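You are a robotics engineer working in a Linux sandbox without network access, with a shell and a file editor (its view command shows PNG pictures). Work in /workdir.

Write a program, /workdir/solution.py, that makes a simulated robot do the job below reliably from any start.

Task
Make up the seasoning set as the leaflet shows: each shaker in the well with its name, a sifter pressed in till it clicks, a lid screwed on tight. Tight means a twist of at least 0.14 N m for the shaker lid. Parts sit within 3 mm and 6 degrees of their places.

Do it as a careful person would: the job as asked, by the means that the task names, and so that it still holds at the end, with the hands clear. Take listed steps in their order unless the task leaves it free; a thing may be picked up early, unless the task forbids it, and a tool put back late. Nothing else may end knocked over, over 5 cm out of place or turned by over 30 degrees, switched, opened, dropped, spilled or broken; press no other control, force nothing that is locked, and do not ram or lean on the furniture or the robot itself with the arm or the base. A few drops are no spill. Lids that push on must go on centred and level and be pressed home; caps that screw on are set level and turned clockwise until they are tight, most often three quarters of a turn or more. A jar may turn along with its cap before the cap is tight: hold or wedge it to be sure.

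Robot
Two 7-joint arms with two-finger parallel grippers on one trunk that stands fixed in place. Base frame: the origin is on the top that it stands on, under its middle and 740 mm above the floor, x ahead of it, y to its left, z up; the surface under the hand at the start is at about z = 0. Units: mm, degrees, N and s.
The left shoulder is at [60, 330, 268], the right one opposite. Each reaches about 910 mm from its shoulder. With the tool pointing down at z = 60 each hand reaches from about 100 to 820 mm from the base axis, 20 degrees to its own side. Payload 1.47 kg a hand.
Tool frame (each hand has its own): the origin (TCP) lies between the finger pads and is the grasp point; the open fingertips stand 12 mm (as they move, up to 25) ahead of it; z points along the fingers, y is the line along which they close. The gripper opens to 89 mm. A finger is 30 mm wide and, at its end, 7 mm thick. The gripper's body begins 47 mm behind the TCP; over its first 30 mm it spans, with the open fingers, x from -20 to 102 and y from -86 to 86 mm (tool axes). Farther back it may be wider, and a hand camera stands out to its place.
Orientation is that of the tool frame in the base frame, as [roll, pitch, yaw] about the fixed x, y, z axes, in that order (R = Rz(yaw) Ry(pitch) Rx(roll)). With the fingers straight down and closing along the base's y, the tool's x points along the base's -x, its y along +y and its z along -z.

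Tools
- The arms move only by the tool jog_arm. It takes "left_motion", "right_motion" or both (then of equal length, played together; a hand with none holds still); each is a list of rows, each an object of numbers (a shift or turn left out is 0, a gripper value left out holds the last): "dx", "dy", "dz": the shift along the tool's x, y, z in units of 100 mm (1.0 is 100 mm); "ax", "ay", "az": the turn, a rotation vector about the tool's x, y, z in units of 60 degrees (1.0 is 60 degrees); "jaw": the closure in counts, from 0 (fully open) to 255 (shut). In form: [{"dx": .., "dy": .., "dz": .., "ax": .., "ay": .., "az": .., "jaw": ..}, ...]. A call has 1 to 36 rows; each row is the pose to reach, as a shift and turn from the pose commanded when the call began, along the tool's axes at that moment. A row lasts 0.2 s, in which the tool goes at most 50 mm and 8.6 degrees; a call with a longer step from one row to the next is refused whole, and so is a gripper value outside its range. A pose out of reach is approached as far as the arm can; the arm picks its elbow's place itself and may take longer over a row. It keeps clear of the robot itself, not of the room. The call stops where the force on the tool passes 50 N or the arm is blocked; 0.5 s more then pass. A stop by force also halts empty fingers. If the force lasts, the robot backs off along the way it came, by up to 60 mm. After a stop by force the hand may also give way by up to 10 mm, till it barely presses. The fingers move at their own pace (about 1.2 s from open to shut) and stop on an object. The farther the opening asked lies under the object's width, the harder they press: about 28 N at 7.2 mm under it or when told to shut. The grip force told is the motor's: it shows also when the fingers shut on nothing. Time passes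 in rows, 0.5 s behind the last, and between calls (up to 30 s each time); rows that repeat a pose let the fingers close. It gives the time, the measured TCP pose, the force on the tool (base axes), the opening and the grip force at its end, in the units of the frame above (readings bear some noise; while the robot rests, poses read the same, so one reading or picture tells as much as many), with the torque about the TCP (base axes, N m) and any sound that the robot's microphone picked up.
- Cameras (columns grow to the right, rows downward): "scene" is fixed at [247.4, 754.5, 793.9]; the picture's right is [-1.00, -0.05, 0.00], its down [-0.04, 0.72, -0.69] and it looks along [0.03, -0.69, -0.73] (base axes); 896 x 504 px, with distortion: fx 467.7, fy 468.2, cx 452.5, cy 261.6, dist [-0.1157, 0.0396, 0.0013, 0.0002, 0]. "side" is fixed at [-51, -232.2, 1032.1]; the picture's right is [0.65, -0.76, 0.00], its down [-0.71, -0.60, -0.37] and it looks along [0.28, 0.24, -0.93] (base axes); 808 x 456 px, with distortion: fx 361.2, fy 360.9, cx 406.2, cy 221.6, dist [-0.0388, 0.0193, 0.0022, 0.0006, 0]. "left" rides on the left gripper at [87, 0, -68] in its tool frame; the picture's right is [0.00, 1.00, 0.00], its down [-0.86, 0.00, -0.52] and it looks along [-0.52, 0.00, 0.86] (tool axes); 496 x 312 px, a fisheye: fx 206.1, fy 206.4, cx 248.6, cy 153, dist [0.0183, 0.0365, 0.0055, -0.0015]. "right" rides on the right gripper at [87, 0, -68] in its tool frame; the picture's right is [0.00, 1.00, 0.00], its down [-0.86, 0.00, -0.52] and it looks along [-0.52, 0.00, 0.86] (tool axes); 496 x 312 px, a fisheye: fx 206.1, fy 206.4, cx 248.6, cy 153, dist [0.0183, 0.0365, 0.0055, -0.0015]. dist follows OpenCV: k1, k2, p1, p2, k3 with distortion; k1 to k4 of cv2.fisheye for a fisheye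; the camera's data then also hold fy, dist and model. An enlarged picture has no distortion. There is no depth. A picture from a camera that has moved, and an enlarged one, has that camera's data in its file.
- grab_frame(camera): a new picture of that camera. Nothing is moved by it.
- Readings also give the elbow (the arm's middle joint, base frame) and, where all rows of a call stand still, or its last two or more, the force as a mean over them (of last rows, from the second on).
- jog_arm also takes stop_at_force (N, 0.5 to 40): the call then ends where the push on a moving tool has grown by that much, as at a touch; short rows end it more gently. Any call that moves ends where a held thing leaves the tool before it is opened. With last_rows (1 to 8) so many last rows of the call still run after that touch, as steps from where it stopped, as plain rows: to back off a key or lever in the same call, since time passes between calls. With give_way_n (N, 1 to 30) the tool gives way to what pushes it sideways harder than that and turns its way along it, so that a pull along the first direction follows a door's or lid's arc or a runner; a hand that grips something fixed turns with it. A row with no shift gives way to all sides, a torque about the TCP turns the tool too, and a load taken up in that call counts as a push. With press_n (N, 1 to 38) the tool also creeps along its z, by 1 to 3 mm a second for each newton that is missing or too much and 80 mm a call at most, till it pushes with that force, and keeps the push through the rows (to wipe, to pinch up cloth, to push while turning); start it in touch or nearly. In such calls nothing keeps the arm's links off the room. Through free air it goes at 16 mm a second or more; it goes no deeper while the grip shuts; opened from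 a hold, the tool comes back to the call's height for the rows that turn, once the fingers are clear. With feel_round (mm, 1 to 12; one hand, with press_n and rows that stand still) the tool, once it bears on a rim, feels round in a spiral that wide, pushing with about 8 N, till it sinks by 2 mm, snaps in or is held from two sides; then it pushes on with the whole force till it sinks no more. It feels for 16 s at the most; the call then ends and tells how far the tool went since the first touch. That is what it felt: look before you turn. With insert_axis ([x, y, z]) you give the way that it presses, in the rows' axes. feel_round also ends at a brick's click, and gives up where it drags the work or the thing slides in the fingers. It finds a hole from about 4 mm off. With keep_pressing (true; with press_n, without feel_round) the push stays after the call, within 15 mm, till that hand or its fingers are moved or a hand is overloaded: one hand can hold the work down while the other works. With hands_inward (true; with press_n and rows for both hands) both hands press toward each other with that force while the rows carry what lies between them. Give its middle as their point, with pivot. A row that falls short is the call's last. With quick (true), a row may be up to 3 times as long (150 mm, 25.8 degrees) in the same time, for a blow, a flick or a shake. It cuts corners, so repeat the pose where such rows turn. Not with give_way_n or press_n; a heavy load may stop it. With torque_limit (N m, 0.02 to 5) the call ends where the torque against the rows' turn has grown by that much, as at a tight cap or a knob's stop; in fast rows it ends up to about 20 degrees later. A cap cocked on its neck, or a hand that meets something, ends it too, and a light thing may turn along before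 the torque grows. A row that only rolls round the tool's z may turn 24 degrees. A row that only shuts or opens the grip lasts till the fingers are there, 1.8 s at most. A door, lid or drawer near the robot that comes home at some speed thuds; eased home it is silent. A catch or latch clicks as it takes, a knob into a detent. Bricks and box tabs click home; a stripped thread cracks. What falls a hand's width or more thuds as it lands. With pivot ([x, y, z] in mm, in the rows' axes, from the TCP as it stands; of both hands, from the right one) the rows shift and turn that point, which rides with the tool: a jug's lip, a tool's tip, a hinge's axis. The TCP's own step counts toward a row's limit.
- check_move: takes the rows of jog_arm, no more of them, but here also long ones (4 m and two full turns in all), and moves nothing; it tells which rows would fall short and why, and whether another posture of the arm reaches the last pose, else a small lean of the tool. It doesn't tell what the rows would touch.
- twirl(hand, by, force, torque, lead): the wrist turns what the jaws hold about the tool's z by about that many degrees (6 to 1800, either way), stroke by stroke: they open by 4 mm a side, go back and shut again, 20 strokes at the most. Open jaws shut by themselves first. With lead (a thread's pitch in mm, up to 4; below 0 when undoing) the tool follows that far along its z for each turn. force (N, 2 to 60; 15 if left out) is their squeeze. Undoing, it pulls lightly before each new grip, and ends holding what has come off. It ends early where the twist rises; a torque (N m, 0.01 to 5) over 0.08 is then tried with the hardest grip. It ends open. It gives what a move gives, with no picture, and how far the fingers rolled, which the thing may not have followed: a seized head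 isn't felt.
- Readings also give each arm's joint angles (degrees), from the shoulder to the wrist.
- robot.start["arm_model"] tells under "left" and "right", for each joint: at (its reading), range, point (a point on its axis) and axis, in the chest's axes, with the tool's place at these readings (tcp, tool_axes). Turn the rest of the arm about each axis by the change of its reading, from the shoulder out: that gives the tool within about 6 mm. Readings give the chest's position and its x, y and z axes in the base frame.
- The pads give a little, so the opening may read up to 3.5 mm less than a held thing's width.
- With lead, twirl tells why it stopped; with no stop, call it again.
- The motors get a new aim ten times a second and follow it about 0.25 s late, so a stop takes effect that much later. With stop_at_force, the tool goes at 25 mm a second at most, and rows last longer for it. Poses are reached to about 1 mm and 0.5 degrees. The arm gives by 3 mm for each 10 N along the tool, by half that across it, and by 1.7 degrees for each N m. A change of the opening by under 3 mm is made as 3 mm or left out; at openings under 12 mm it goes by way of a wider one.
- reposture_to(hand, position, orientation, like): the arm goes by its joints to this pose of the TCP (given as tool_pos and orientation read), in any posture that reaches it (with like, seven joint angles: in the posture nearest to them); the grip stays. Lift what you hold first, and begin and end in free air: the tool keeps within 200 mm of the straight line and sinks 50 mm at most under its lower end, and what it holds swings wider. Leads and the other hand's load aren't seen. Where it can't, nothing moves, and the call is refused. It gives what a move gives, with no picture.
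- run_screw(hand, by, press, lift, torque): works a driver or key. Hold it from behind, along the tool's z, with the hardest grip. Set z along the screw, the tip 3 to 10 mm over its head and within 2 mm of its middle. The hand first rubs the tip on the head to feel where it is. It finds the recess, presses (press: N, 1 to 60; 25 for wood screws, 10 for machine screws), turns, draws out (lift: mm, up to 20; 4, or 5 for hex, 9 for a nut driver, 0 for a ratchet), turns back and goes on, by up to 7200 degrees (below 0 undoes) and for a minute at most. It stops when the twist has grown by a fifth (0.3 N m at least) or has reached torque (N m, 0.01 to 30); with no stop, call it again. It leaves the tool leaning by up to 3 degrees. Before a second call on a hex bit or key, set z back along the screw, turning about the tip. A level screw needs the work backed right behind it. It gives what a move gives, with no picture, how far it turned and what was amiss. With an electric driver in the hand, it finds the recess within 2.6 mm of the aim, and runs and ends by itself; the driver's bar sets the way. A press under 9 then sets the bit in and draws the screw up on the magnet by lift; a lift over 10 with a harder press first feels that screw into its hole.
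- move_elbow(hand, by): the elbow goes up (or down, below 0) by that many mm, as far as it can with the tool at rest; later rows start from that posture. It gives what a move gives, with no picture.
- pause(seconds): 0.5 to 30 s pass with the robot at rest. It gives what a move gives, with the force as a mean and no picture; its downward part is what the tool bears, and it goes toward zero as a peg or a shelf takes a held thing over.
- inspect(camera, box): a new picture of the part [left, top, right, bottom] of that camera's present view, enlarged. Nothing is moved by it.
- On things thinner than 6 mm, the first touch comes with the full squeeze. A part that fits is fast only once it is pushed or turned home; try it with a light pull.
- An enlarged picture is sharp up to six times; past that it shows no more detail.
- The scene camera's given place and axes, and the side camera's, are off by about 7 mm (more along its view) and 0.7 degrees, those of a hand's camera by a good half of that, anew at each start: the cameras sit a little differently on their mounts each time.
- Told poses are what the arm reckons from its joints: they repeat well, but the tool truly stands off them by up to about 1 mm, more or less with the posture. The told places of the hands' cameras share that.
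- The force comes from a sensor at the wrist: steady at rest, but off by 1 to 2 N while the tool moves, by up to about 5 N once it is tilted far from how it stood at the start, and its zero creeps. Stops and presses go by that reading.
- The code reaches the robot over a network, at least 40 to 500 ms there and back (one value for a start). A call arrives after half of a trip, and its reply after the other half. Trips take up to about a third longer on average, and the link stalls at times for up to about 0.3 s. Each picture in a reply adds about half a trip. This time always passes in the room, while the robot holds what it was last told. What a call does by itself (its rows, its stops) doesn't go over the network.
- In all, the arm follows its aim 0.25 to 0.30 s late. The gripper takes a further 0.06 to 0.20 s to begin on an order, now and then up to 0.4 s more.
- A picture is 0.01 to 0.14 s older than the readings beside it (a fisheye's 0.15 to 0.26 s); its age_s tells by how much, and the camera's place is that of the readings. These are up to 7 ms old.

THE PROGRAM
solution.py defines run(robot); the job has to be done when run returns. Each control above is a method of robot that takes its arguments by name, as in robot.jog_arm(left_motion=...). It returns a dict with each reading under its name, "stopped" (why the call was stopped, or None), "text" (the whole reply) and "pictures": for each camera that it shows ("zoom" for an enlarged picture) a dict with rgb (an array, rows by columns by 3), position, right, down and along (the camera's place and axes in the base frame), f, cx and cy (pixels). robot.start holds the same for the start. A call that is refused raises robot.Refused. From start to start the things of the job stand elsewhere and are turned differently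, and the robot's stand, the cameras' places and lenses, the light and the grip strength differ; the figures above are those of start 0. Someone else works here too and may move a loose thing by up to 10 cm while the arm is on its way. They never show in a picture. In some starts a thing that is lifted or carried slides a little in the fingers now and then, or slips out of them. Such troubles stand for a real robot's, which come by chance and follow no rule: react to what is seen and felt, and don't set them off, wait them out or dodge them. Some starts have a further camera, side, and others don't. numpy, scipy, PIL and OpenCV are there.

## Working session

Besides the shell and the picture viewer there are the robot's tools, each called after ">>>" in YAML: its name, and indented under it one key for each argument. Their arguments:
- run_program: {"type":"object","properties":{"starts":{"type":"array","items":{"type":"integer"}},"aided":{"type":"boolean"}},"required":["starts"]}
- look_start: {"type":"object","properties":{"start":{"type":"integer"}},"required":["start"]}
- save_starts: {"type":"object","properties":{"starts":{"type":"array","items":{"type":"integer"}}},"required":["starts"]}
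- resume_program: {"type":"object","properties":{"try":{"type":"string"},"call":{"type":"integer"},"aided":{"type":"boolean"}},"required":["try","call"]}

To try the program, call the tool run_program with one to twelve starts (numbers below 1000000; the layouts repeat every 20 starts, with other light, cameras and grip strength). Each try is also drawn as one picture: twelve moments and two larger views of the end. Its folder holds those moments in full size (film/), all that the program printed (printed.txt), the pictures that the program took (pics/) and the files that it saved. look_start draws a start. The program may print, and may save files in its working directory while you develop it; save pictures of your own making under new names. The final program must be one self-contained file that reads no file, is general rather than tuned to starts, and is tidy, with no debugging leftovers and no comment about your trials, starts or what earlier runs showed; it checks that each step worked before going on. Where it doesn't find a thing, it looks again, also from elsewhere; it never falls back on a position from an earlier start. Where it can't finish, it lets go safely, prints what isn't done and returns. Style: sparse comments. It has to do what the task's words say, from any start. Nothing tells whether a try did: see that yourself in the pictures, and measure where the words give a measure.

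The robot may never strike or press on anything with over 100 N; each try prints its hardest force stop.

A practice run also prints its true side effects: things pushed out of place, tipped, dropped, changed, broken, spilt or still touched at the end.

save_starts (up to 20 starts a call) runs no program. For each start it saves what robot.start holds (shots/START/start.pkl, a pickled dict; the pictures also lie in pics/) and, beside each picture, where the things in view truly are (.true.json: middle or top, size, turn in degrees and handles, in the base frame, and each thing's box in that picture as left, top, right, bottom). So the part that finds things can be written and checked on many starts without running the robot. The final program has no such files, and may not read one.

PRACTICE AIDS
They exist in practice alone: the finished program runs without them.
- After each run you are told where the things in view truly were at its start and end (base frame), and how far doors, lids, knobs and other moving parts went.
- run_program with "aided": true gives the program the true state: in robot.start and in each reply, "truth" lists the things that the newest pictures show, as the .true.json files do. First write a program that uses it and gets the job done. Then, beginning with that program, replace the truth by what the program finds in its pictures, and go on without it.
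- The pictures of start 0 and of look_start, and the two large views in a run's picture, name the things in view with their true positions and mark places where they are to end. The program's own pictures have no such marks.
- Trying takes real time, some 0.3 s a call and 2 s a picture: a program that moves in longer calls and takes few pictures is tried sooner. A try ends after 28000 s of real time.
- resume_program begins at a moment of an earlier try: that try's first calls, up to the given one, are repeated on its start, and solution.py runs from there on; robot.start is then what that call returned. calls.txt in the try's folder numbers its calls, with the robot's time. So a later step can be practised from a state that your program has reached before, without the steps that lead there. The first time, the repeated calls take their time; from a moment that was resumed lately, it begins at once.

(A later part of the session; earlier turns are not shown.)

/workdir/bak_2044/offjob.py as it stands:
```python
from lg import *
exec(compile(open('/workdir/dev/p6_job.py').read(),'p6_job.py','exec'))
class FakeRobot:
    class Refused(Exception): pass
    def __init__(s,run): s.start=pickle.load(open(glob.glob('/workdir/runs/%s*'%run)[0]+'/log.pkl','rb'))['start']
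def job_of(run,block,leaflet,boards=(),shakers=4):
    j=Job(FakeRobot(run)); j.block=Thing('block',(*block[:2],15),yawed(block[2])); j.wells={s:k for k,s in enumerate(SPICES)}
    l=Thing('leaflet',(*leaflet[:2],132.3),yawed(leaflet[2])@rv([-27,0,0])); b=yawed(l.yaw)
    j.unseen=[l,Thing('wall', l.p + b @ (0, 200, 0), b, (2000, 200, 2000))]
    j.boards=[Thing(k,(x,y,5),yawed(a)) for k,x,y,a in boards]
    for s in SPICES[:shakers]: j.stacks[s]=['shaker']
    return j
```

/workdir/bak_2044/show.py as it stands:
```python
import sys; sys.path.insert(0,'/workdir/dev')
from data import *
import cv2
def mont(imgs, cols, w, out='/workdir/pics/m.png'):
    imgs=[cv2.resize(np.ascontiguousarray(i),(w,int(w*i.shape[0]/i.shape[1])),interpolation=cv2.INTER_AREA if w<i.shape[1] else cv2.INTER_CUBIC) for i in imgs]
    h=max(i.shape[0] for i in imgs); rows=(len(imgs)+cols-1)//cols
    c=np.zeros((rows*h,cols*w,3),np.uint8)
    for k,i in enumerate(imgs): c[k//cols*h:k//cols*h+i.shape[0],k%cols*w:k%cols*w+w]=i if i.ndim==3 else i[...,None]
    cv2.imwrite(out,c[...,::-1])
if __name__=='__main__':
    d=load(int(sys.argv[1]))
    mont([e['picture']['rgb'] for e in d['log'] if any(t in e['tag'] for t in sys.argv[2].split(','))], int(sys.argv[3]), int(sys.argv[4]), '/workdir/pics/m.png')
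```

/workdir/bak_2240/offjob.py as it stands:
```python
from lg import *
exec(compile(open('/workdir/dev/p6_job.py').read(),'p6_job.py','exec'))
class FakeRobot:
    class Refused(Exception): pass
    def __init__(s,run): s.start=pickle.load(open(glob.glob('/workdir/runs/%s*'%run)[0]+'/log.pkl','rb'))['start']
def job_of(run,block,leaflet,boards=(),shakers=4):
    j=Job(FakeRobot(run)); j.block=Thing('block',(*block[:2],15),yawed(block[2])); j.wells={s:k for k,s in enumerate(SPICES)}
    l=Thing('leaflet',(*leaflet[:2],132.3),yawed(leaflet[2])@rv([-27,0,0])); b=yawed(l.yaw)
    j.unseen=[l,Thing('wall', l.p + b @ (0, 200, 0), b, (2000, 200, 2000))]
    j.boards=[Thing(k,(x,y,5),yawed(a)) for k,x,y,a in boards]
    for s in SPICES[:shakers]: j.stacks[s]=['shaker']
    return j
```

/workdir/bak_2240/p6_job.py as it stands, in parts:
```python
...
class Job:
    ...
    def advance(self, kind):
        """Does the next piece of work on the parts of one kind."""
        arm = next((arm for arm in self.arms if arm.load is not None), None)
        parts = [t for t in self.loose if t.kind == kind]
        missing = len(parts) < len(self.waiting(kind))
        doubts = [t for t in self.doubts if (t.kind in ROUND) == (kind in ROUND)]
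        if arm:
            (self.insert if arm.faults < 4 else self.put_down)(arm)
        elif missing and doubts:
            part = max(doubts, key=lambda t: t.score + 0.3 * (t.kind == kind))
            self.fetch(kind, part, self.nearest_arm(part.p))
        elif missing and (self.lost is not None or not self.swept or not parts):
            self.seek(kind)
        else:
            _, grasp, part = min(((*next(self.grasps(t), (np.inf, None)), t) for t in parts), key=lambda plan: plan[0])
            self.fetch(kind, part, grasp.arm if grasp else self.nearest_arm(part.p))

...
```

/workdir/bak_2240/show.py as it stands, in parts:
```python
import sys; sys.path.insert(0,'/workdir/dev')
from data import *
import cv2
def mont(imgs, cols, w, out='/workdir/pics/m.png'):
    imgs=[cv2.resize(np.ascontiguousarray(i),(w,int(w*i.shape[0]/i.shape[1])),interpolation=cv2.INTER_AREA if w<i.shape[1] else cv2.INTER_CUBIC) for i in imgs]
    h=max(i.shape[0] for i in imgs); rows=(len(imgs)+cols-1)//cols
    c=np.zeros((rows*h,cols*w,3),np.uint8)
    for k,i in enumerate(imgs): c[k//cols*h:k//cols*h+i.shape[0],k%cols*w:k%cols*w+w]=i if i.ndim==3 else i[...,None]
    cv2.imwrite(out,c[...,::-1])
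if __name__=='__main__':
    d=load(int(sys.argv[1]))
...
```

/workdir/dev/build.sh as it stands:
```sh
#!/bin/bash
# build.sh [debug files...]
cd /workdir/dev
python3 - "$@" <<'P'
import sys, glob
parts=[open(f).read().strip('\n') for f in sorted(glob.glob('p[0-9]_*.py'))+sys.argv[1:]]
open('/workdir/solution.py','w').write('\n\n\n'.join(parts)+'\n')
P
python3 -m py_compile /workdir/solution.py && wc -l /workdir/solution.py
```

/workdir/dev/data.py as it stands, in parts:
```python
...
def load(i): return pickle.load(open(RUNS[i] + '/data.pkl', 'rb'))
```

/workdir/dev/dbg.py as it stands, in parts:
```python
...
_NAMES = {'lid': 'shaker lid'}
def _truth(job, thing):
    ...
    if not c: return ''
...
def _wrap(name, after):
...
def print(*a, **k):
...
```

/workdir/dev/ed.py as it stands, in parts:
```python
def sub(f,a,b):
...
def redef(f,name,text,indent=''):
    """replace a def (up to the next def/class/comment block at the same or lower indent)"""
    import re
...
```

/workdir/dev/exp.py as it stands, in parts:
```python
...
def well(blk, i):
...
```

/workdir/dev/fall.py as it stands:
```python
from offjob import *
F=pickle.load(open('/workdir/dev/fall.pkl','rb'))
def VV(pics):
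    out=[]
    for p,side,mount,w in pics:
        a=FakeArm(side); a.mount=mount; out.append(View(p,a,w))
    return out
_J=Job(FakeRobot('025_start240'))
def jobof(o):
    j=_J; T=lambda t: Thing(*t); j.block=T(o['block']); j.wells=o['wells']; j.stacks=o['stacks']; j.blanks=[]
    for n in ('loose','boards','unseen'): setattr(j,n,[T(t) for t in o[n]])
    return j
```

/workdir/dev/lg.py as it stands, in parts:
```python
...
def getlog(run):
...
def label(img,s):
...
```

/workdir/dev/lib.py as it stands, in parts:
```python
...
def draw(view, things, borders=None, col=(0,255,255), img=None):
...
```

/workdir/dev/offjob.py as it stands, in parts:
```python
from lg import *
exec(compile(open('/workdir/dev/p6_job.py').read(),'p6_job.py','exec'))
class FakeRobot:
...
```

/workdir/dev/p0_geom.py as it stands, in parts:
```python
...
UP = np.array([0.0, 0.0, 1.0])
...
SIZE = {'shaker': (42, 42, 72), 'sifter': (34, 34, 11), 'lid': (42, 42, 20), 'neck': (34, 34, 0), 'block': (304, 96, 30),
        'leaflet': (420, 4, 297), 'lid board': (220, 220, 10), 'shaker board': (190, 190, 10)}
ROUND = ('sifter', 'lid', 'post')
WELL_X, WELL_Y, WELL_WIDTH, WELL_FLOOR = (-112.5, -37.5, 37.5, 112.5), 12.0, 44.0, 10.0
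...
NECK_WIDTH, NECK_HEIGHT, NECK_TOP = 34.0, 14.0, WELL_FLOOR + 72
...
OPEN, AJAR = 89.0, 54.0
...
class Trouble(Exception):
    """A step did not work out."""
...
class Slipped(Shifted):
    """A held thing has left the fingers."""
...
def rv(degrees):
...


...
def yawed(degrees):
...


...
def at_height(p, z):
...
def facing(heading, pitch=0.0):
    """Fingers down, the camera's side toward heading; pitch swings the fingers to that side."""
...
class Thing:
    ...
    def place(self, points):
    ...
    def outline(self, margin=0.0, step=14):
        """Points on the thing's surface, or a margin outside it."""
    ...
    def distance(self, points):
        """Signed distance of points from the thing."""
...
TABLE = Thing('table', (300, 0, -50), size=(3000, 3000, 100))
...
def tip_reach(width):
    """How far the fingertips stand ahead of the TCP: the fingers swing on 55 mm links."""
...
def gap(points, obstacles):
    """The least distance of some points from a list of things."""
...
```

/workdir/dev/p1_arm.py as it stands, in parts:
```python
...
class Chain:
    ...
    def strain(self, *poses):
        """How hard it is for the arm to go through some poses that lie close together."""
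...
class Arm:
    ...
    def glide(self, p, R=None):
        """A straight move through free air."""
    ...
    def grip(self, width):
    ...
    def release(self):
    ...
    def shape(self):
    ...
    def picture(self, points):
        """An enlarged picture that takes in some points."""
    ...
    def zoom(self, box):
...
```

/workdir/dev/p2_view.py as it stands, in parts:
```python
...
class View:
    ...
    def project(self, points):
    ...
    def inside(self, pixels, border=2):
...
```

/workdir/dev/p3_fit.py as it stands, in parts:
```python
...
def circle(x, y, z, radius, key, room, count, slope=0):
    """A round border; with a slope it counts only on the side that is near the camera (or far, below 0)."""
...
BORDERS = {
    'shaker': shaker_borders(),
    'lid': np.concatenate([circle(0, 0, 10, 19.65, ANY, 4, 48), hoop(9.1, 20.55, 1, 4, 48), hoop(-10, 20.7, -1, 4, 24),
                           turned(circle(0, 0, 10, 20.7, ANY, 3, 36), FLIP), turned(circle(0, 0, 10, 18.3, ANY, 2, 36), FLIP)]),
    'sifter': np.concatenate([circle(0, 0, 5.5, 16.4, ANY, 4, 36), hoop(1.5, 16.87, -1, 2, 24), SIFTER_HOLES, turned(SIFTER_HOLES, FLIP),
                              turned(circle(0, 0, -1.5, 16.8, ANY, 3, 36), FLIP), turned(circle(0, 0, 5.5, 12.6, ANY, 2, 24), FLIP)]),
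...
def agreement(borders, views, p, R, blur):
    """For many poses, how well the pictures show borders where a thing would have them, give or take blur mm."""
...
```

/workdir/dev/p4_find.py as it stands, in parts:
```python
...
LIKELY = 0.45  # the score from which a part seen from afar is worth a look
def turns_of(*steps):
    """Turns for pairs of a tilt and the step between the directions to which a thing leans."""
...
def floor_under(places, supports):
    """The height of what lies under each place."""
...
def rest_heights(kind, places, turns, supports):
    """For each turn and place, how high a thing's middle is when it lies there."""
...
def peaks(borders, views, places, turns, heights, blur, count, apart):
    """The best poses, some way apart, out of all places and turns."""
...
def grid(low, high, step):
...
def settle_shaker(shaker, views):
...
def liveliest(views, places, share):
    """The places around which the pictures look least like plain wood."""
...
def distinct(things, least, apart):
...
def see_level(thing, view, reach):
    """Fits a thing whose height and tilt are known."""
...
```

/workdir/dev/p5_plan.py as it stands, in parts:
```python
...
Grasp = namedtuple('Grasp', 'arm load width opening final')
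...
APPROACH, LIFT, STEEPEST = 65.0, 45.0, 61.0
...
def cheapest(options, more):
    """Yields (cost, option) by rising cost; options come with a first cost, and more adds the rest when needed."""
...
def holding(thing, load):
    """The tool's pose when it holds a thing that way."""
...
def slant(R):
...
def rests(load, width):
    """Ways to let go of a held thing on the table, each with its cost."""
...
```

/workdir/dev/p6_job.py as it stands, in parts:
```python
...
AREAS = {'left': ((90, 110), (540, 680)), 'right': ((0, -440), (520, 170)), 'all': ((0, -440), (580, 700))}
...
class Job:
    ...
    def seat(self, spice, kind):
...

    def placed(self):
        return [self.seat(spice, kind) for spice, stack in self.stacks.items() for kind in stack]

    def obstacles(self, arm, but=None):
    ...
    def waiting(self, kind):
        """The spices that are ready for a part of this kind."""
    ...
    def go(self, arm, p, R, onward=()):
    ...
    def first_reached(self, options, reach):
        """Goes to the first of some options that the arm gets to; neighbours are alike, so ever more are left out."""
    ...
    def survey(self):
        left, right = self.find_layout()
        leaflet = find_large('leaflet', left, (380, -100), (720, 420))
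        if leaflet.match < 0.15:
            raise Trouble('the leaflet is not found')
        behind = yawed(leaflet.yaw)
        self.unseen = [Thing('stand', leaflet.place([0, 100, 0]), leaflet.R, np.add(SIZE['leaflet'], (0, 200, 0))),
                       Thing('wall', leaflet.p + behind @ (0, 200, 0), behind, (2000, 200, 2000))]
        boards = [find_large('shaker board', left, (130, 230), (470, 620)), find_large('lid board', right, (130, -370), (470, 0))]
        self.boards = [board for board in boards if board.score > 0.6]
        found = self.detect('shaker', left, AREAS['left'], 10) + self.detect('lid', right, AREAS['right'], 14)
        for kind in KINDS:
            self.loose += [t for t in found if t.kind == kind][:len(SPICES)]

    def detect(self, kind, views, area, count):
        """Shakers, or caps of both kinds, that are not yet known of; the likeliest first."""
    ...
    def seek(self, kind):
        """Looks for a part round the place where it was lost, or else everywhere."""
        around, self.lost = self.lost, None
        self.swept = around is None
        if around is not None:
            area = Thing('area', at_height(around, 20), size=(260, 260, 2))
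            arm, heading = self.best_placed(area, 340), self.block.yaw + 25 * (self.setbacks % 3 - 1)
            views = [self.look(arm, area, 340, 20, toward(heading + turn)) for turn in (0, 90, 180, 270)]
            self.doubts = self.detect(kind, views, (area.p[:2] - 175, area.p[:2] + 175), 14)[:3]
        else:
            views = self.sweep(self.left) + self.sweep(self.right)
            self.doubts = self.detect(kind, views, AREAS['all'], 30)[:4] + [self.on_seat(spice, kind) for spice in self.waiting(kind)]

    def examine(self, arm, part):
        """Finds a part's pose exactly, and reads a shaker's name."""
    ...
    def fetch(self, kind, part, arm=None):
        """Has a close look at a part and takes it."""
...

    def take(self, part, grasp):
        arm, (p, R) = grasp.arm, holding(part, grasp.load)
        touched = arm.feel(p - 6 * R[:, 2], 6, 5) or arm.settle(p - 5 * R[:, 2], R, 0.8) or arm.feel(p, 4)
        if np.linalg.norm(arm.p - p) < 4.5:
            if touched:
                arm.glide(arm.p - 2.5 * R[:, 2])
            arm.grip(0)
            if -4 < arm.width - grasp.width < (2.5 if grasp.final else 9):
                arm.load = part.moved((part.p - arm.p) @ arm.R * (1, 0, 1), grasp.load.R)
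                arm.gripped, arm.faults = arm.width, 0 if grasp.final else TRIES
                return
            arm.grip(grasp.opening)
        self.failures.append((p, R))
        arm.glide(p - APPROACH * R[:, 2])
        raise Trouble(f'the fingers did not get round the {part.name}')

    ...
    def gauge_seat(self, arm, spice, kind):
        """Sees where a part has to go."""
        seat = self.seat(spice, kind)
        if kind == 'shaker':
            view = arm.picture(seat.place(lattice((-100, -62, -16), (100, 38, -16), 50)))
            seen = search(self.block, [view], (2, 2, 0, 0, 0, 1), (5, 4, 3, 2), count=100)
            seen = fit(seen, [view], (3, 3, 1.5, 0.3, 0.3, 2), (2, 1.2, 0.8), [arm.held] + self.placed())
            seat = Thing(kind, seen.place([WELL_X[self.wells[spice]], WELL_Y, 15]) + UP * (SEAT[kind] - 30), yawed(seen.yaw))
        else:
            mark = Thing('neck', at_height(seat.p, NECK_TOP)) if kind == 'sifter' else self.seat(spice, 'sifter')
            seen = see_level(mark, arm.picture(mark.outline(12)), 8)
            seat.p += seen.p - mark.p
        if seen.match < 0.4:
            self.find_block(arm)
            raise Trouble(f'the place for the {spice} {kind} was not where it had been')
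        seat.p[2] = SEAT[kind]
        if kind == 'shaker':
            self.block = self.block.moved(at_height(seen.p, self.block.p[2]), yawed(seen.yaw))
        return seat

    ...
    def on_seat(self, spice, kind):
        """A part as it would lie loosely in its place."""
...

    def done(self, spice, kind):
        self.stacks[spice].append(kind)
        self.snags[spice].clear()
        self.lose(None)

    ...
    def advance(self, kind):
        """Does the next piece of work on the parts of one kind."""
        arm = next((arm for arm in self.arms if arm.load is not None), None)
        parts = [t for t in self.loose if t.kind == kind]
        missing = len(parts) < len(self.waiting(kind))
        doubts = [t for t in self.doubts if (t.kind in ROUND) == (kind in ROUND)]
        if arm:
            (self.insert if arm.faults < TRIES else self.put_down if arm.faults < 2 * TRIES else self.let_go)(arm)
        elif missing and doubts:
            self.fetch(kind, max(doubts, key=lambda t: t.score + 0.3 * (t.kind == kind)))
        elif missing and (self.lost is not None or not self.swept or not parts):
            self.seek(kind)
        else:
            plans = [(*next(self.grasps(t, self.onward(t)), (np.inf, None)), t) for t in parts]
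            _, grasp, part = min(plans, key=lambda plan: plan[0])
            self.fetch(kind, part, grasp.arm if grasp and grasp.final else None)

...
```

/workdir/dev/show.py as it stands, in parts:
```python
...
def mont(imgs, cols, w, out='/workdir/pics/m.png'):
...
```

```bash
cd /workdir/dev && cat lg.py lib.py | head -90; grep -c . /workdir/runs/041_start355/dbg.txt; grep -h "cpu[0-9.]* seek" /workdir/runs/041*/dbg.txt
```

```text
from lib import *
def getlog(run):
    r=glob.glob('/workdir/runs/%s*'%run)[0]
    d=pickle.load(open(r+'/log.pkl','rb'))
    for k,e in enumerate(d['log']): e['k']=k+1
    final={s:[e['mount'] for e in d['log'] if e['side']==s][-1] for s in ('left','right')}
    for e in d['log']:
        if e['picture'] is not None:
            a=FakeArm(e['side']); a.mount=final[e['side']]; e['view']=lambda e=e,a=a: View(e['picture'],a,e['width'])
    return d['log']
def held_of(e):
    k,p,R=e['load']; return Thing(k,e['p']+e['R']@p,e['R']@R)
def true_near(e,kind,p):
    c=[t for t in (e['truth'] or []) if t['name'].endswith({'lid':'shaker lid'}.get(kind,kind))]
    return min(c,key=lambda t:np.linalg.norm(t['centre']-p)) if c else None
def label(img,s):
    cv2.putText(img,s,(5,22),0,0.7,(255,255,0),2); return img
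import sys, glob, time; sys.path.insert(0,'/workdir/dev')
from show import *
for f in sorted(glob.glob('/workdir/dev/p[0-5]_*.py')): exec(compile(open(f).read(), f, 'exec'))
np.set_printoptions(precision=2, suppress=True, linewidth=170)
class FakeArm:
    def __init__(s, side): s.side=side; s.mount=np.zeros(6); s.wood=np.zeros(3)
def views_of(d):
    arms={s:FakeArm(s) for s in ('left','right')}
    out=[]
    for e in d['log']:
        v=View(e['picture'],arms[e['side']],e['width']); v.tag=e['tag']; v.side=e['side']; out.append(v)
    return arms,out
def truth_of(d,name): 
    seen=[t for t in d['truth'] if t['name']==name]
    if not seen:
        for e in d['log']:
            seen=[t for t in (e['truth'] or []) if t['name']==name]
            if seen: break
    return seen
def rectify(view, thing, origin, u, v, ur, vr, res):
    U,V=np.meshgrid(np.arange(ur[0],ur[1],res)+res/2,np.arange(vr[0],vr[1],res)+res/2)
    P=thing.place(np.array(origin,float)+U[...,None]*np.array(u,float)+V[...,None]*np.array(v,float))
    return sample(view.colours,view.project(P),0.7)
CAL=pickle.load(open('/workdir/dev/cal.pkl','rb'))
def calibrated(i):
    d=load(i); arms,V=views_of(d)
    for s in arms: arms[s].mount=CAL[i,s][0].copy()
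    return d,arms,V
def draw(view, things, borders=None, col=(0,255,255), img=None):
    img=(np.clip(view.picture['rgb']*(150/np.percentile(view.picture['rgb'],95)),0,255).astype(np.uint8) if img is None else img).copy()
    for t in things:
        b=BORDERS[t.kind] if borders is None else borders
        P=t.place(b['at']); ok=(unit(view.position-P)*(b['face']@t.R.T)).sum(1)>0.15
        for u,ex in zip(view.project(P[ok]),b['exact'][ok]):
            if np.abs(u).max()<2000: cv2.circle(img,tuple((u*16).round().astype(int).tolist()),28,col if ex else (255,0,255),-1,cv2.LINE_AA,4)
    return img
125
#336 t465 cpu12.0 seek: sifter swept False
#319 t540 cpu12.4 seek: sifter swept False
#411 t731 cpu10.1 seek: sifter swept False
#322 t465 cpu13.1 seek: sifter swept False
#436 t691 cpu9.6 seek: sifter swept False
#615 t1038 cpu9.5 seek: sifter swept False
#744 t1264 cpu11.9 seek: lid swept False
#893 t1652 cpu12.7 seek: lid swept False
#209 t331 cpu3.3 seek: shaker swept False
#167 t198 cpu13.2 seek: shaker swept True
#395 t503 cpu12.5 seek: shaker swept True
#458 t578 cpu69.7 seek: shaker swept True
```

```bash
cd /workdir/dev && cat > t_355.py <<'E'
from offjob import *
run='041_start355'
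L=getlog(run); d=pickle.load(open('/workdir/runs/%s/log.pkl'%run,'rb')); ST=d['states']; del d
c=np.array([248.7,527.8,21.8]); ims=[]
sets={'survey':[e for e in L if e['picture'] is not None and 'survey' in e['where'] and 'sweep' in e['where'] and e['side']=='left'],
 's1':[e for e in L[111:167] if e['picture'] is not None],'s2':[e for e in L[346:395] if e['picture'] is not None],'s3':[e for e in L[395:458] if e['picture'] is not None and 'sweep' in e['where']]}
for n,S in sets.items():
    V=[e['view']() for e in S]
    for v in V:
        if v.inside(v.project(c)): ims.append(label(draw(v,[]),n)); cv2.circle(ims[-1],tuple(v.project(c).astype(int).tolist()),60,(255,0,0),1)
    for step,area in ((8,AREAS['left'] if n=='survey' else AREAS['all']),):
        P=grid(*area,8); K=liveliest(V,P,min(500/len(P),1)); print(n,len(V),len(P),'near kept',(np.linalg.norm(K-c[:2],axis=1)<12).sum())
    t=settle_shaker(Thing('shaker',c,yawed(0)@rv([0,90,0])),V)
    best=max((settle_shaker(Thing('shaker',c,yawed(a)@rv([0,90,0])),V) for a in range(0,360,45)),key=lambda t:t.score); print('  best',best.p,best.tilt,best.score,best.match)
mont(ims,4)
E
python3 t_355.py; grep -n "def mont" -A8 show.py
```

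```text
survey 12 4104 near kept 4
  best [248.38 528.23  21.57] 90.95524391044336 0.9911400410407454 0.6530453062564168
s1 20 10439 near kept 0
  best [248.65 528.09  21.98] 91.05949297876673 0.9682642568456457 0.6290707275937957
s2 20 10439 near kept 3
  best [248.49 528.97  20.83] 90.08362174859727 0.7972107101643677 0.5793875840650413
s3 20 10439 near kept 3
  best [248.55 528.1   22.02] 91.08034519545221 1.0682752509468656 0.7187356454413268
4:def mont(imgs, cols, w, out='/workdir/pics/m.png'):
5-    imgs=[cv2.resize(np.ascontiguousarray(i),(w,int(w*i.shape[0]/i.shape[1])),interpolation=cv2.INTER_AREA if w<i.shape[1] else cv2.INTER_CUBIC) for i in imgs]
6-    h=max(i.shape[0] for i in imgs); rows=(len(imgs)+cols-1)//cols
7-    c=np.zeros((rows*h,cols*w,3),np.uint8)
8-    for k,i in enumerate(imgs): c[k//cols*h:k//cols*h+i.shape[0],k%cols*w:k%cols*w+w]=i if i.ndim==3 else i[...,None]
9-    cv2.imwrite(out,c[...,::-1])
10-if __name__=='__main__':
11-    d=load(int(sys.argv[1]))
12-    mont([e['picture']['rgb'] for e in d['log'] if any(t in e['tag'] for t in sys.argv[2].split(','))], int(sys.argv[3]), int(sys.argv[4]), '/workdir/pics/m.png')Traceback (most recent call last):
  File "/workdir/dev/t_355.py", line 15, in <module>
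    mont(ims,4)
    ~~~~^^^^^^^
TypeError: mont() missing 1 required positional argument: 'w'
```

```bash
cd /workdir/dev && sed -i 's/mont(ims,4)/mont(ims,4,330)/' t_355.py && python3 t_355.py >/dev/null
```

```text
(no output)
```

View /workdir/pics/m.png

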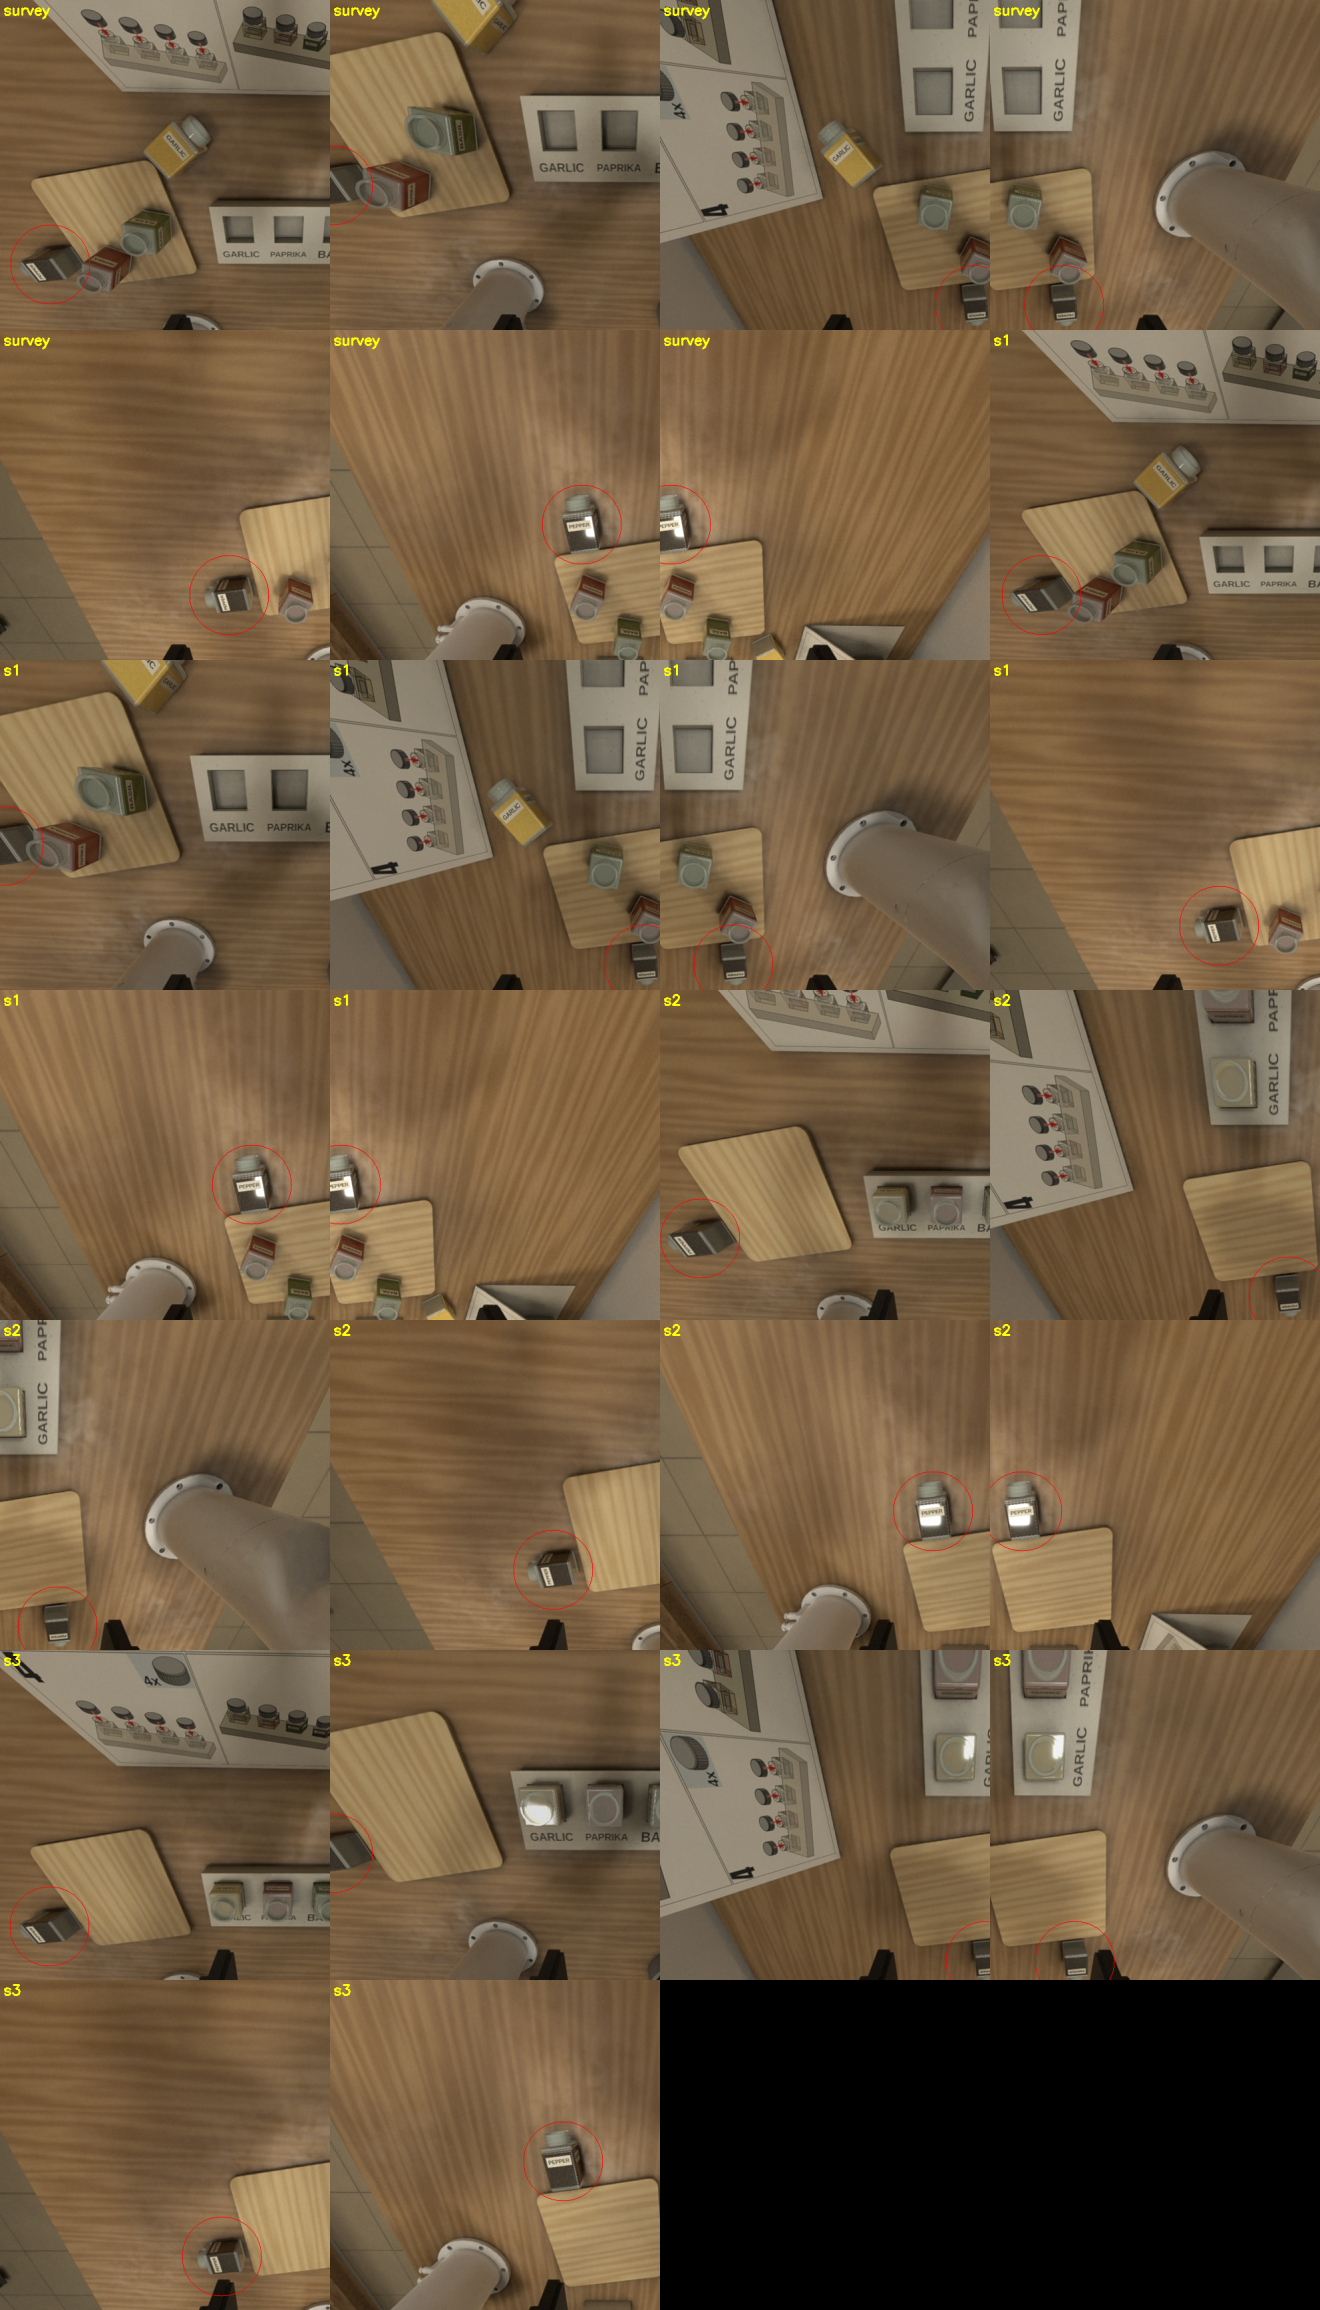

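```bash
cd /workdir/dev && cat > t_355b.py <<'E'
from offjob import *
run='041_start355'
L=getlog(run); d=pickle.load(open('/workdir/runs/%s/log.pkl'%run,'rb')); ST=d['states']; del d
c=np.array([248.7,527.8,21.8]); T=lambda t: Thing(*t)
j=Job(FakeRobot(run))
sets={'survey':([e for e in L if e['picture'] is not None and 'survey' in e['where'] and 'sweep' in e['where'] and e['side']=='left'],0),
 's1':([e for e in L[111:167] if e['picture'] is not None],0),'s2':([e for e in L[346:395] if e['picture'] is not None],346)}
for n,(S,k) in sets.items():
    st=[s for s in ST if s['k']>=k][0]
    j.block=T(st['block']); j.wells=st['wells']; j.stacks=st['stacks']
    for m in ('loose','boards','unseen'): setattr(j,m,[T(t) for t in st[m]])
    if n=='survey': j.loose=[]
    V=[e['view']() for e in S]
    supports=j.boards+[j.block]; places=grid(*(AREAS['left'] if n=='survey' else AREAS['all']),8)
    spots=np.c_[places,floor_under(places,supports)+10]
    places=places[np.min([t.distance(spots) for t in j.obstacles(j.left)],0)>6]
    turns = turns_of((0, 18), (25, 60), (50, 40), (72, 30), (90, 20), (180, 30))
    broad = BORDERS['shaker'][BORDERS['shaker']['room'] > 2][::2]
    K=liveliest(V,places,min(500/len(places),1)); print(n,'kept near',K[np.linalg.norm(K-c[:2],axis=1)<25].tolist())
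    P=peaks(broad,V,K,turns,rest_heights('shaker',K,turns,supports),5,30,16)
    for r,(p,R) in enumerate(P):
        if np.linalg.norm((p-c)[:2])<30:
            t=settle_shaker(Thing('shaker',p,R),V); print('  rank',r,p,R[:,2],'->',t.p,t.R[:,2],'%.2f %.2f'%(t.score,t.match))
    print('  others',[p.round().astype(int).tolist() for p,R in P[:14]])
    Rs=turns; pp=np.array([248,528.])[None]; H=rest_heights('shaker',pp,turns,supports)[:,0]
    sc=agreement(broad,V,np.c_[np.tile(pp,(len(H),1)),H],turns,5); k=np.argsort(-sc)[:4]; print('  at truth',sc[k],H[k],turns[k][:,:,2])
E
python3 t_355b.py
```

```text
survey kept near [[250.0, 510.0], [258.0, 510.0], [266.0, 510.0], [250.0, 518.0], [258.0, 518.0], [266.0, 518.0], [234.0, 526.0], [242.0, 526.0], [250.0, 526.0], [258.0, 526.0], [266.0, 526.0], [234.0, 534.0], [242.0, 534.0], [250.0, 534.0], [258.0, 534.0], [266.0, 534.0], [234.0, 542.0], [242.0, 542.0], [250.0, 542.0], [258.0, 542.0], [266.0, 542.0], [242.0, 550.0], [258.0, 550.0]]
  rank 7 [258. 518.  36.] [0. 0. 1.] -> [253.44 519.23  31.42] [-0.05  0.04  1.  ] 0.30 0.23
  rank 13 [258.  502.   41.5] [-0.21  0.37  0.91] -> [252.56 512.82  28.93] [-0.14  0.37  0.92] 0.15 0.16
  rank 17 [242. 526.  21.] [-0.17  0.98  0.  ] -> [248.36 528.24  21.56] [-0.14  0.99 -0.02] 0.99 0.65
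  rank 24 [242.   542.    39.23] [ 0.59 -0.49  0.64] -> [238.58 555.45  35.77] [ 0.37 -0.51  0.77] 0.04 0.13
  rank 29 [258. 534.  21.] [-0.17  0.98  0.  ] -> [248.37 528.24  21.56] [-0.14  0.99 -0.02] 0.99 0.65
  others [[314, 334, 46], [258, 414, 46], [434, 270, 21], [250, 430, 52], [242, 414, 52], [330, 334, 52], [322, 350, 52], [258, 518, 36], [234, 430, 49], [314, 318, 52], [306, 350, 52], [418, 262, 21], [258, 398, 49], [258, 502, 42]]
  at truth [ 0.21 -0.02 -0.09 -0.11] [21.   21.   21.   39.23] [[-0.17  0.98  0.  ]
 [-0.5   0.87  0.  ]
 [ 0.17  0.98  0.  ]
 [ 0.13 -0.75  0.64]]
s1 kept near [[264.0, 512.0], [256.0, 520.0], [264.0, 520.0], [272.0, 520.0], [256.0, 528.0], [264.0, 528.0], [272.0, 528.0], [256.0, 536.0], [264.0, 536.0], [272.0, 536.0], [264.0, 544.0]]
  rank 0 [256. 520.  36.] [0. 0. 1.] -> [253.77 518.85  32.19] [-0.06  0.04  1.  ] 0.29 0.23
  rank 4 [264.  504.   41.5] [-0.21  0.37  0.91] -> [255.96 510.53  34.63] [-0.12  0.3   0.95] 0.08 0.14
  others [[256, 520, 36], [344, -344, 31], [416, -320, 31], [448, -312, 31], [264, 504, 42], [432, -104, 31], [312, -344, 31], [472, 288, 21], [448, 288, 21], [320, -288, 31], [152, -320, 39], [296, -320, 31], [448, -288, 31], [416, -120, 31]]
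  at truth [ 0.19 -0.02 -0.1  -0.11] [21.   21.   21.   39.23] [[-0.17  0.98  0.  ]
 [-0.5   0.87  0.  ]
 [ 0.17  0.98  0.  ]
 [ 0.13 -0.75  0.64]]
s2 kept near [[256.0, 504.0], [256.0, 512.0], [264.0, 512.0], [232.0, 520.0], [256.0, 520.0], [264.0, 520.0], [272.0, 520.0], [232.0, 528.0], [240.0, 528.0], [256.0, 528.0], [264.0, 528.0], [272.0, 528.0], [232.0, 536.0], [240.0, 536.0], [248.0, 536.0], [256.0, 536.0], [264.0, 536.0], [272.0, 536.0], [232.0, 544.0], [240.0, 544.0], [256.0, 544.0], [264.0, 544.0]]
  rank 0 [256. 520.  36.] [0. 0. 1.] -> [253.75 518.78  32.33] [-0.05  0.03  1.  ] 0.19 0.21
  rank 1 [256.  504.   41.5] [-0.21  0.37  0.91] -> [250.08 501.57  36.87] [-0.05  0.42  0.91] -0.02 0.12
  rank 9 [232.  552.   31.1] [ 0.48 -0.82  0.31] -> [240.55 560.42  30.92] [ 0.23 -0.92  0.31] 0.07 0.13
  rank 11 [256.  536.   41.5] [-0.21 -0.37  0.91] -> [262.89 530.65  48.81] [-0.21 -0.35  0.91] -0.06 0.12
  rank 22 [232.   536.    39.23] [0.77 0.   0.64] -> [234.07 541.7   34.91] [ 0.61 -0.12  0.78] -0.05 0.12
  others [[256, 520, 36], [256, 504, 42], [248, 560, 31], [320, -344, 39], [304, -344, 31], [336, -344, 31], [448, -312, 31], [80, -400, 21], [440, -280, 31], [232, 552, 31], [416, -320, 31], [256, 536, 42], [320, 168, 66], [432, -104, 31]]
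  at truth [-0.03 -0.07 -0.08 -0.1 ] [21.  36.  36.  41.5] [[-0.17  0.98  0.  ]
 [ 0.    0.    1.  ]
 [ 0.    0.    1.  ]
 [ 0.21 -0.37  0.91]]
```

```bash
cd /workdir/dev && cat > /tmp/e.py <<'E'
from ed import *
redef('p4_find.py','find_shakers','''
SHAKER_TURNS = [turns_of((0, 18)), turns_of((90, 15)), turns_of((25, 60), (50, 40), (72, 30), (180, 30))]


def find_shakers(views, places, count, supports):
    broad = BORDERS['shaker'][BORDERS['shaker']['room'] > 2][::2]
    places = liveliest(views, places, min(600 / len(places), 1))
    starts = [start for turns in SHAKER_TURNS
              for start in peaks(broad, views, places, turns, rest_heights('shaker', places, turns, supports), 5, count, 16)]
    return distinct([settle_shaker(Thing('shaker', p, R), views) for p, R in starts], LIKELY, 40)
''')
E
PYTHONPATH=. python3 /tmp/e.py
cat > t_sv.py <<'E'
from offjob import *
import os
runs=sorted(os.path.basename(r) for p in ('035','036','041') for r in glob.glob('/workdir/runs/%s_*'%p) if os.path.exists(r+'/log.pkl'))
T=lambda t: Thing(*t)
for run in runs[int(sys.argv[1])::2]:
    L=getlog(run); d=pickle.load(open('/workdir/runs/%s/log.pkl'%run,'rb')); st=d['states'][0]; del d
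    j=Job(FakeRobot(run)); j.block=T(st['block']); j.wells=st['wells']
    for m in ('boards','unseen'): setattr(j,m,[T(t) for t in st[m]])
    old=[T(t) for t in st['loose'] if t[0]=='shaker']
    V=[e['view']() for e in L if e['picture'] is not None and 'survey' in e['where'] and 'sweep' in e['where'] and e['side']=='left'][-12:]
    t0=time.process_time(); D=j.detect('shaker',V,AREAS['left'],8)
    print(run,len(old),' '.join('%.2f/%d%s'%(t.score,t.tilt,'' if any(np.linalg.norm(t.p-o.p)<6 for o in old) else '*%s'%t.p.round()) for t in D),'cpu %.0f'%(time.process_time()-t0),flush=True)
    del L,V
E
(python3 t_sv.py 0 > /tmp/g0.txt 2>&1 &) ; timeout 570 python3 t_sv.py 1 > /tmp/g1.txt 2>&1; sleep 8; sort /tmp/g0.txt /tmp/g1.txt
```

```text
035_start320 4 1.68/0 1.35/0 1.29/1 1.08/89 cpu 5
035_start321 4 1.54/0 1.41/0 1.15/90 1.12/0 cpu 6
035_start322 4 1.69/0 1.42/0 1.21/0 1.13/0 cpu 6
035_start323 4 1.89/0 1.58/0 1.37/0 1.06/0 cpu 6
035_start324 4 1.65/0 1.38/0 1.25/0 1.03/0 cpu 6
035_start325 4 1.48/0 1.42/0 1.12/0 0.87/1 cpu 5
035_start326 4 1.34/0 1.32/0 1.26/0 1.10/0 cpu 6
035_start327 4 1.71/0 1.58/0 1.55/0 1.04/90 cpu 6
035_start328 4 1.77/0 1.35/0 1.00/0 0.96/1 cpu 5
035_start329 4 1.63/0 1.42/0 1.40/0 1.13/0 cpu 6
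035_start330 3 1.60/0 1.12/0 1.11/0 0.72/0*[337. 569.  46.] cpu 6
035_start331 4 1.50/0 1.27/0 1.26/0 1.20/90 cpu 6
036_start332 4 1.40/0 1.22/74 1.15/0 1.01/0 cpu 6
036_start333 4 1.61/0 1.38/0 1.10/90 0.87/89 cpu 7
036_start334 4 1.91/0 1.71/0 1.31/21 1.01/0 cpu 5
036_start335 3 1.64/0 1.38/0 0.97/90 0.96/90*[249. 527.  21.] cpu 6
036_start336 4 1.75/0 1.46/0 1.14/0 1.03/0 cpu 6
036_start337 4 1.48/0 1.46/0 0.85/90 0.80/52 cpu 6
036_start338 4 1.99/0 1.54/0 1.29/1 1.26/0 cpu 7
036_start339 4 1.82/0 1.49/0 1.34/0 0.81/89 cpu 6
036_start340 4 1.98/0 1.61/0 1.47/0 1.29/90 cpu 6
036_start341 4 1.59/0 1.42/0 1.14/0 1.11/89 cpu 7
036_start342 4 1.68/0 1.43/0 1.29/0 1.15/1 cpu 7
036_start343 4 2.07/0 1.69/0 1.48/0 1.13/0 cpu 7
041_start345 4 1.37/0 1.30/0 1.08/0 0.77/1 cpu 6
041_start347 4 1.52/0 1.42/0 1.38/0 0.95/91 cpu 6
041_start348 4 1.72/0 1.29/0 1.06/0 0.94/1 cpu 6
041_start350 4 1.74/0 1.25/0 1.23/0 0.76/0 cpu 6
041_start351 4 1.55/0 1.24/89 1.16/0 1.14/1 cpu 7
041_start352 4 1.27/0 1.21/74 1.21/0 1.05/0 cpu 6
041_start353 4 1.68/0 1.44/0 1.15/90 0.91/89 cpu 7
041_start354 4 1.85/0 1.67/0 1.27/20 0.98/0 cpu 7
041_start355 3 1.75/0 1.44/0 1.02/89 0.99/90*[248. 528.  22.] cpu 7
```

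```bash
cd /workdir/dev && cat > /tmp/e.py <<'E'
from ed import *
f='p6_job.py'
sub(f,"self.detect('shaker', left, AREAS['left'], 10)","self.detect('shaker', left, AREAS['left'], 8)")
sub(f,'''            self.doubts = self.detect(kind, views, AREAS['all'], 30)[:4] + [self.on_seat(spice, kind) for spice in self.waiting(kind)]
''','''            self.doubts = self.detect(kind, views, AREAS['all'], 30)[:4] + [self.on_seat(spice, kind) for spice in self.waiting(kind)]
            self.doubts += self.in_gaps(kind) if kind in ROUND else []
''')
sub(f,'''    def done(self, spice, kind):
''','''    def in_gaps(self, kind):
        """Caps as they would stand on edge between two shakers."""
        height, R = self.block.half[2] + SIZE[kind][0] / 2, self.block.R @ rv([0, 90, 0])
        return [Thing(kind, self.block.place([x, WELL_Y, height]), R, name='gap') for x in np.convolve(WELL_X, (0.5, 0.5), 'valid')]

    def done(self, spice, kind):
''')
sub(f,'''    def take(self, part, grasp):
''','''    def fish(self, cap):
        """Feels with the open fingers for a cap between two shakers, where it is hard to see."""
        def reach(arm, load, *_):
            p, R = holding(cap, load)
            self.go(arm, p - APPROACH * R[:, 2], R, [(p, R)])
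            arm.grip(OPEN)

        self.doubts.remove(cap)
        width = SIZE[cap.kind][0]
        ways = [Thing(cap.kind, (0, 0, tip_reach(width) - 12), facing(self.block.yaw + turn).T @ cap.R) for turn in (0, 180)]
        options = [(arm is not self.active, Grasp(arm, load, width, OPEN, False)) for arm in self.arms for load in ways]
        grasp = self.first_reached(cheapest(options, lambda arm, load, *_: arm.chain.strain(holding(cap, load))), reach)
        tops = [self.top_of(spice) for spice, stack in self.stacks.items() if stack and cap.distance(self.top_of(spice).p) < 60]
        seen = [see_level(top, grasp.arm.picture(top.outline(12)), 8) for top in tops]
        if len(seen) < 2 or min(top.match for top in seen) < 0.3:
            raise Trouble('the shakers beside a gap are not seen clearly')
        self.take(Thing(cap.kind, at_height((seen[0].p + seen[1].p) / 2, cap.p[2]), cap.R), grasp)
        grasp.arm.glide(grasp.arm.p + APPROACH * UP)

    def take(self, part, grasp):
''')
sub(f,'''            arm.grip(0)
            if -4 < arm.width - grasp.width < (2.5 if grasp.final else 9):
''','''            arm.grip(grasp.width - 10)
            if -4 < arm.width - grasp.width < (2.5 if grasp.final else 9):
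                arm.grip(0)
''')
sub(f,'''    def placed(self):
''','''    def top_of(self, spice):
        """What is uppermost on a shaker in its well."""
        top = self.seat(spice, self.stacks[spice][-1])
        return top if top.kind in ROUND else Thing('neck', at_height(top.p, NECK_TOP))

    def placed(self):
''')
sub(f,'''            mark = Thing('neck', at_height(seat.p, NECK_TOP)) if kind == 'sifter' else self.seat(spice, 'sifter')
''','''            mark = self.top_of(spice)
''')
sub(f,'''            self.fetch(kind, max(doubts, key=lambda t: t.score + 0.3 * (t.kind == kind)))
''','''            part = max(doubts, key=lambda t: t.score + 0.3 * (t.kind == kind))
            self.fish(part) if part.name == 'gap' else self.fetch(kind, part)
''')
E
PYTHONPATH=. python3 /tmp/e.py
cat > x_row.py <<'E'
# ======== drops caps over the row of shakers
_LIMIT = 3000
_N = {}
_adv0 = Job.advance
def _adv1(job, kind):
    arm = next((a for a in job.arms if a.load is not None), None)
    key = kind, len(job.waiting(kind))
    if not arm or arm.faults or key in _N or key not in _WHEN: return _adv0(job, kind)
    _N[key] = 1
    rng = np.random.default_rng(len(_LOG))
    for _ in range(80):
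        p = at_height(job.block.place([rng.choice([-75, 0, 75]) + rng.normal(0, 9), rng.normal(12, 6), 0]), rng.uniform(108, 118) + 5 * (kind == 'lid'))
        R = facing(rng.uniform(0, 360)); tcp = p - R @ arm.load.p
        if gap(arm.shape() @ R.T + tcp, job.obstacles(arm) + [TABLE]) < 7 or arm.chain.strain((tcp, R)) > 6: continue
        try: job.go(arm, tcp, R); break
        except Slipped: raise
        except Trouble as t: print(t)
    lost = arm.held; arm.release(); arm.glide(arm.p + 45 * UP); arm.zoom((100, 10, 400, 310))
    th = [t for t in arm.readings.get('truth') or [] if t['name'].endswith(_NAMES.get(kind, kind)) and all(np.linalg.norm(q.p - t['centre']) > 5 for q in job.placed())]
    t = min(th, key=lambda t: np.linalg.norm(t['centre'] - lost.p), default=None)
    print('DROP #%d' % len(_LOG), kind, (lost.p - job.block.p) @ job.block.R, '->', t and ((t['centre'] - job.block.p) @ job.block.R + 15 * UP, t['tilt']))
    raise Slipped(lost)
_WHEN = [('sifter', 3), ('sifter', 1), ('lid', 4), ('lid', 2), ('lid', 1)]
Job.advance = _adv1
_wrap('fish', lambda j, r, cap: 'FISHED w %.1f' % j.active.width + _truth(j, j.active.held))
_seen = {}
_print0 = _print
def _print(*a, **k):
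    if 'file' in k: return _print0(*a, **k)
    _seen[a[0]] = _seen.get(a[0], 0) + 1
    if _seen[a[0]] < 2: _print0(*a, **k)
E
cat > t_fish.py <<'E'
from fall import *
j=jobof(F[4])
for s in j.stacks: j.stacks[s]=['shaker','sifter']
for k in ('lid','sifter'):
  for cap in j.in_gaps(k):
    print(cap.p,[round(float(cap.distance(j.top_of(s).p))) for s in j.stacks])
    width=SIZE[k][0]
    for turn in (0,180):
        load=Thing(k,(0,0,tip_reach(width)-12),facing(j.block.yaw+turn).T@cap.R); p,R=holding(cap,load)
        print('  ',p,slant(R),[round(a.chain.strain((p,R)),1) for a in j.arms],[(round(c),r.tilt) for c,r in rests(load,width)])
E
python3 t_fish.py; ./build.sh dbg.py x_row.py
```

```text
[329.   149.73  51.  ] [29, 29, 103, 178]
   [329.   149.73  62.67] 0.0 [np.float64(0.1), np.float64(1.0)] [(65, 90)]
   [329.   149.73  62.67] 0.0 [np.float64(0.1), np.float64(0.8)] [(65, 90)]
[321.63  75.09  51.  ] [103, 29, 29, 103]
   [321.63  75.09  62.67] 0.0 [np.float64(0.1), np.float64(0.1)] [(65, 90)]
   [321.63  75.09  62.67] 0.0 [np.float64(0.1), np.float64(0.0)] [(65, 90)]
[314.25   0.46  51.  ] [178, 103, 29, 29]
   [314.25   0.46  62.67] 0.0 [np.float64(0.0), np.float64(0.0)] [(65, 90)]
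   [314.25   0.46  62.67] 0.0 [np.float64(0.0), np.float64(0.0)] [(65, 90)]
[329.   149.73  47.  ] [36, 36, 108, 183]
   [329.   149.73  59.42] 0.0 [np.float64(0.1), np.float64(1.0)] [(38, 0)]
   [329.   149.73  59.42] 0.0 [np.float64(0.1), np.float64(0.8)] [(40, 0)]
[321.63  75.09  47.  ] [108, 36, 36, 108]
   [321.63  75.09  59.42] 0.0 [np.float64(0.1), np.float64(0.1)] [(38, 0)]
   [321.63  75.09  59.42] 0.0 [np.float64(0.1), np.float64(0.0)] [(40, 0)]
[314.25   0.46  47.  ] [183, 108, 36, 36]
   [314.25   0.46  59.42] 0.0 [np.float64(0.0), np.float64(0.0)] [(38, 0)]
   [314.25   0.46  59.42] 0.0 [np.float64(0.0), np.float64(0.0)] [(40, 0)]
1953 /workdir/solution.py
```

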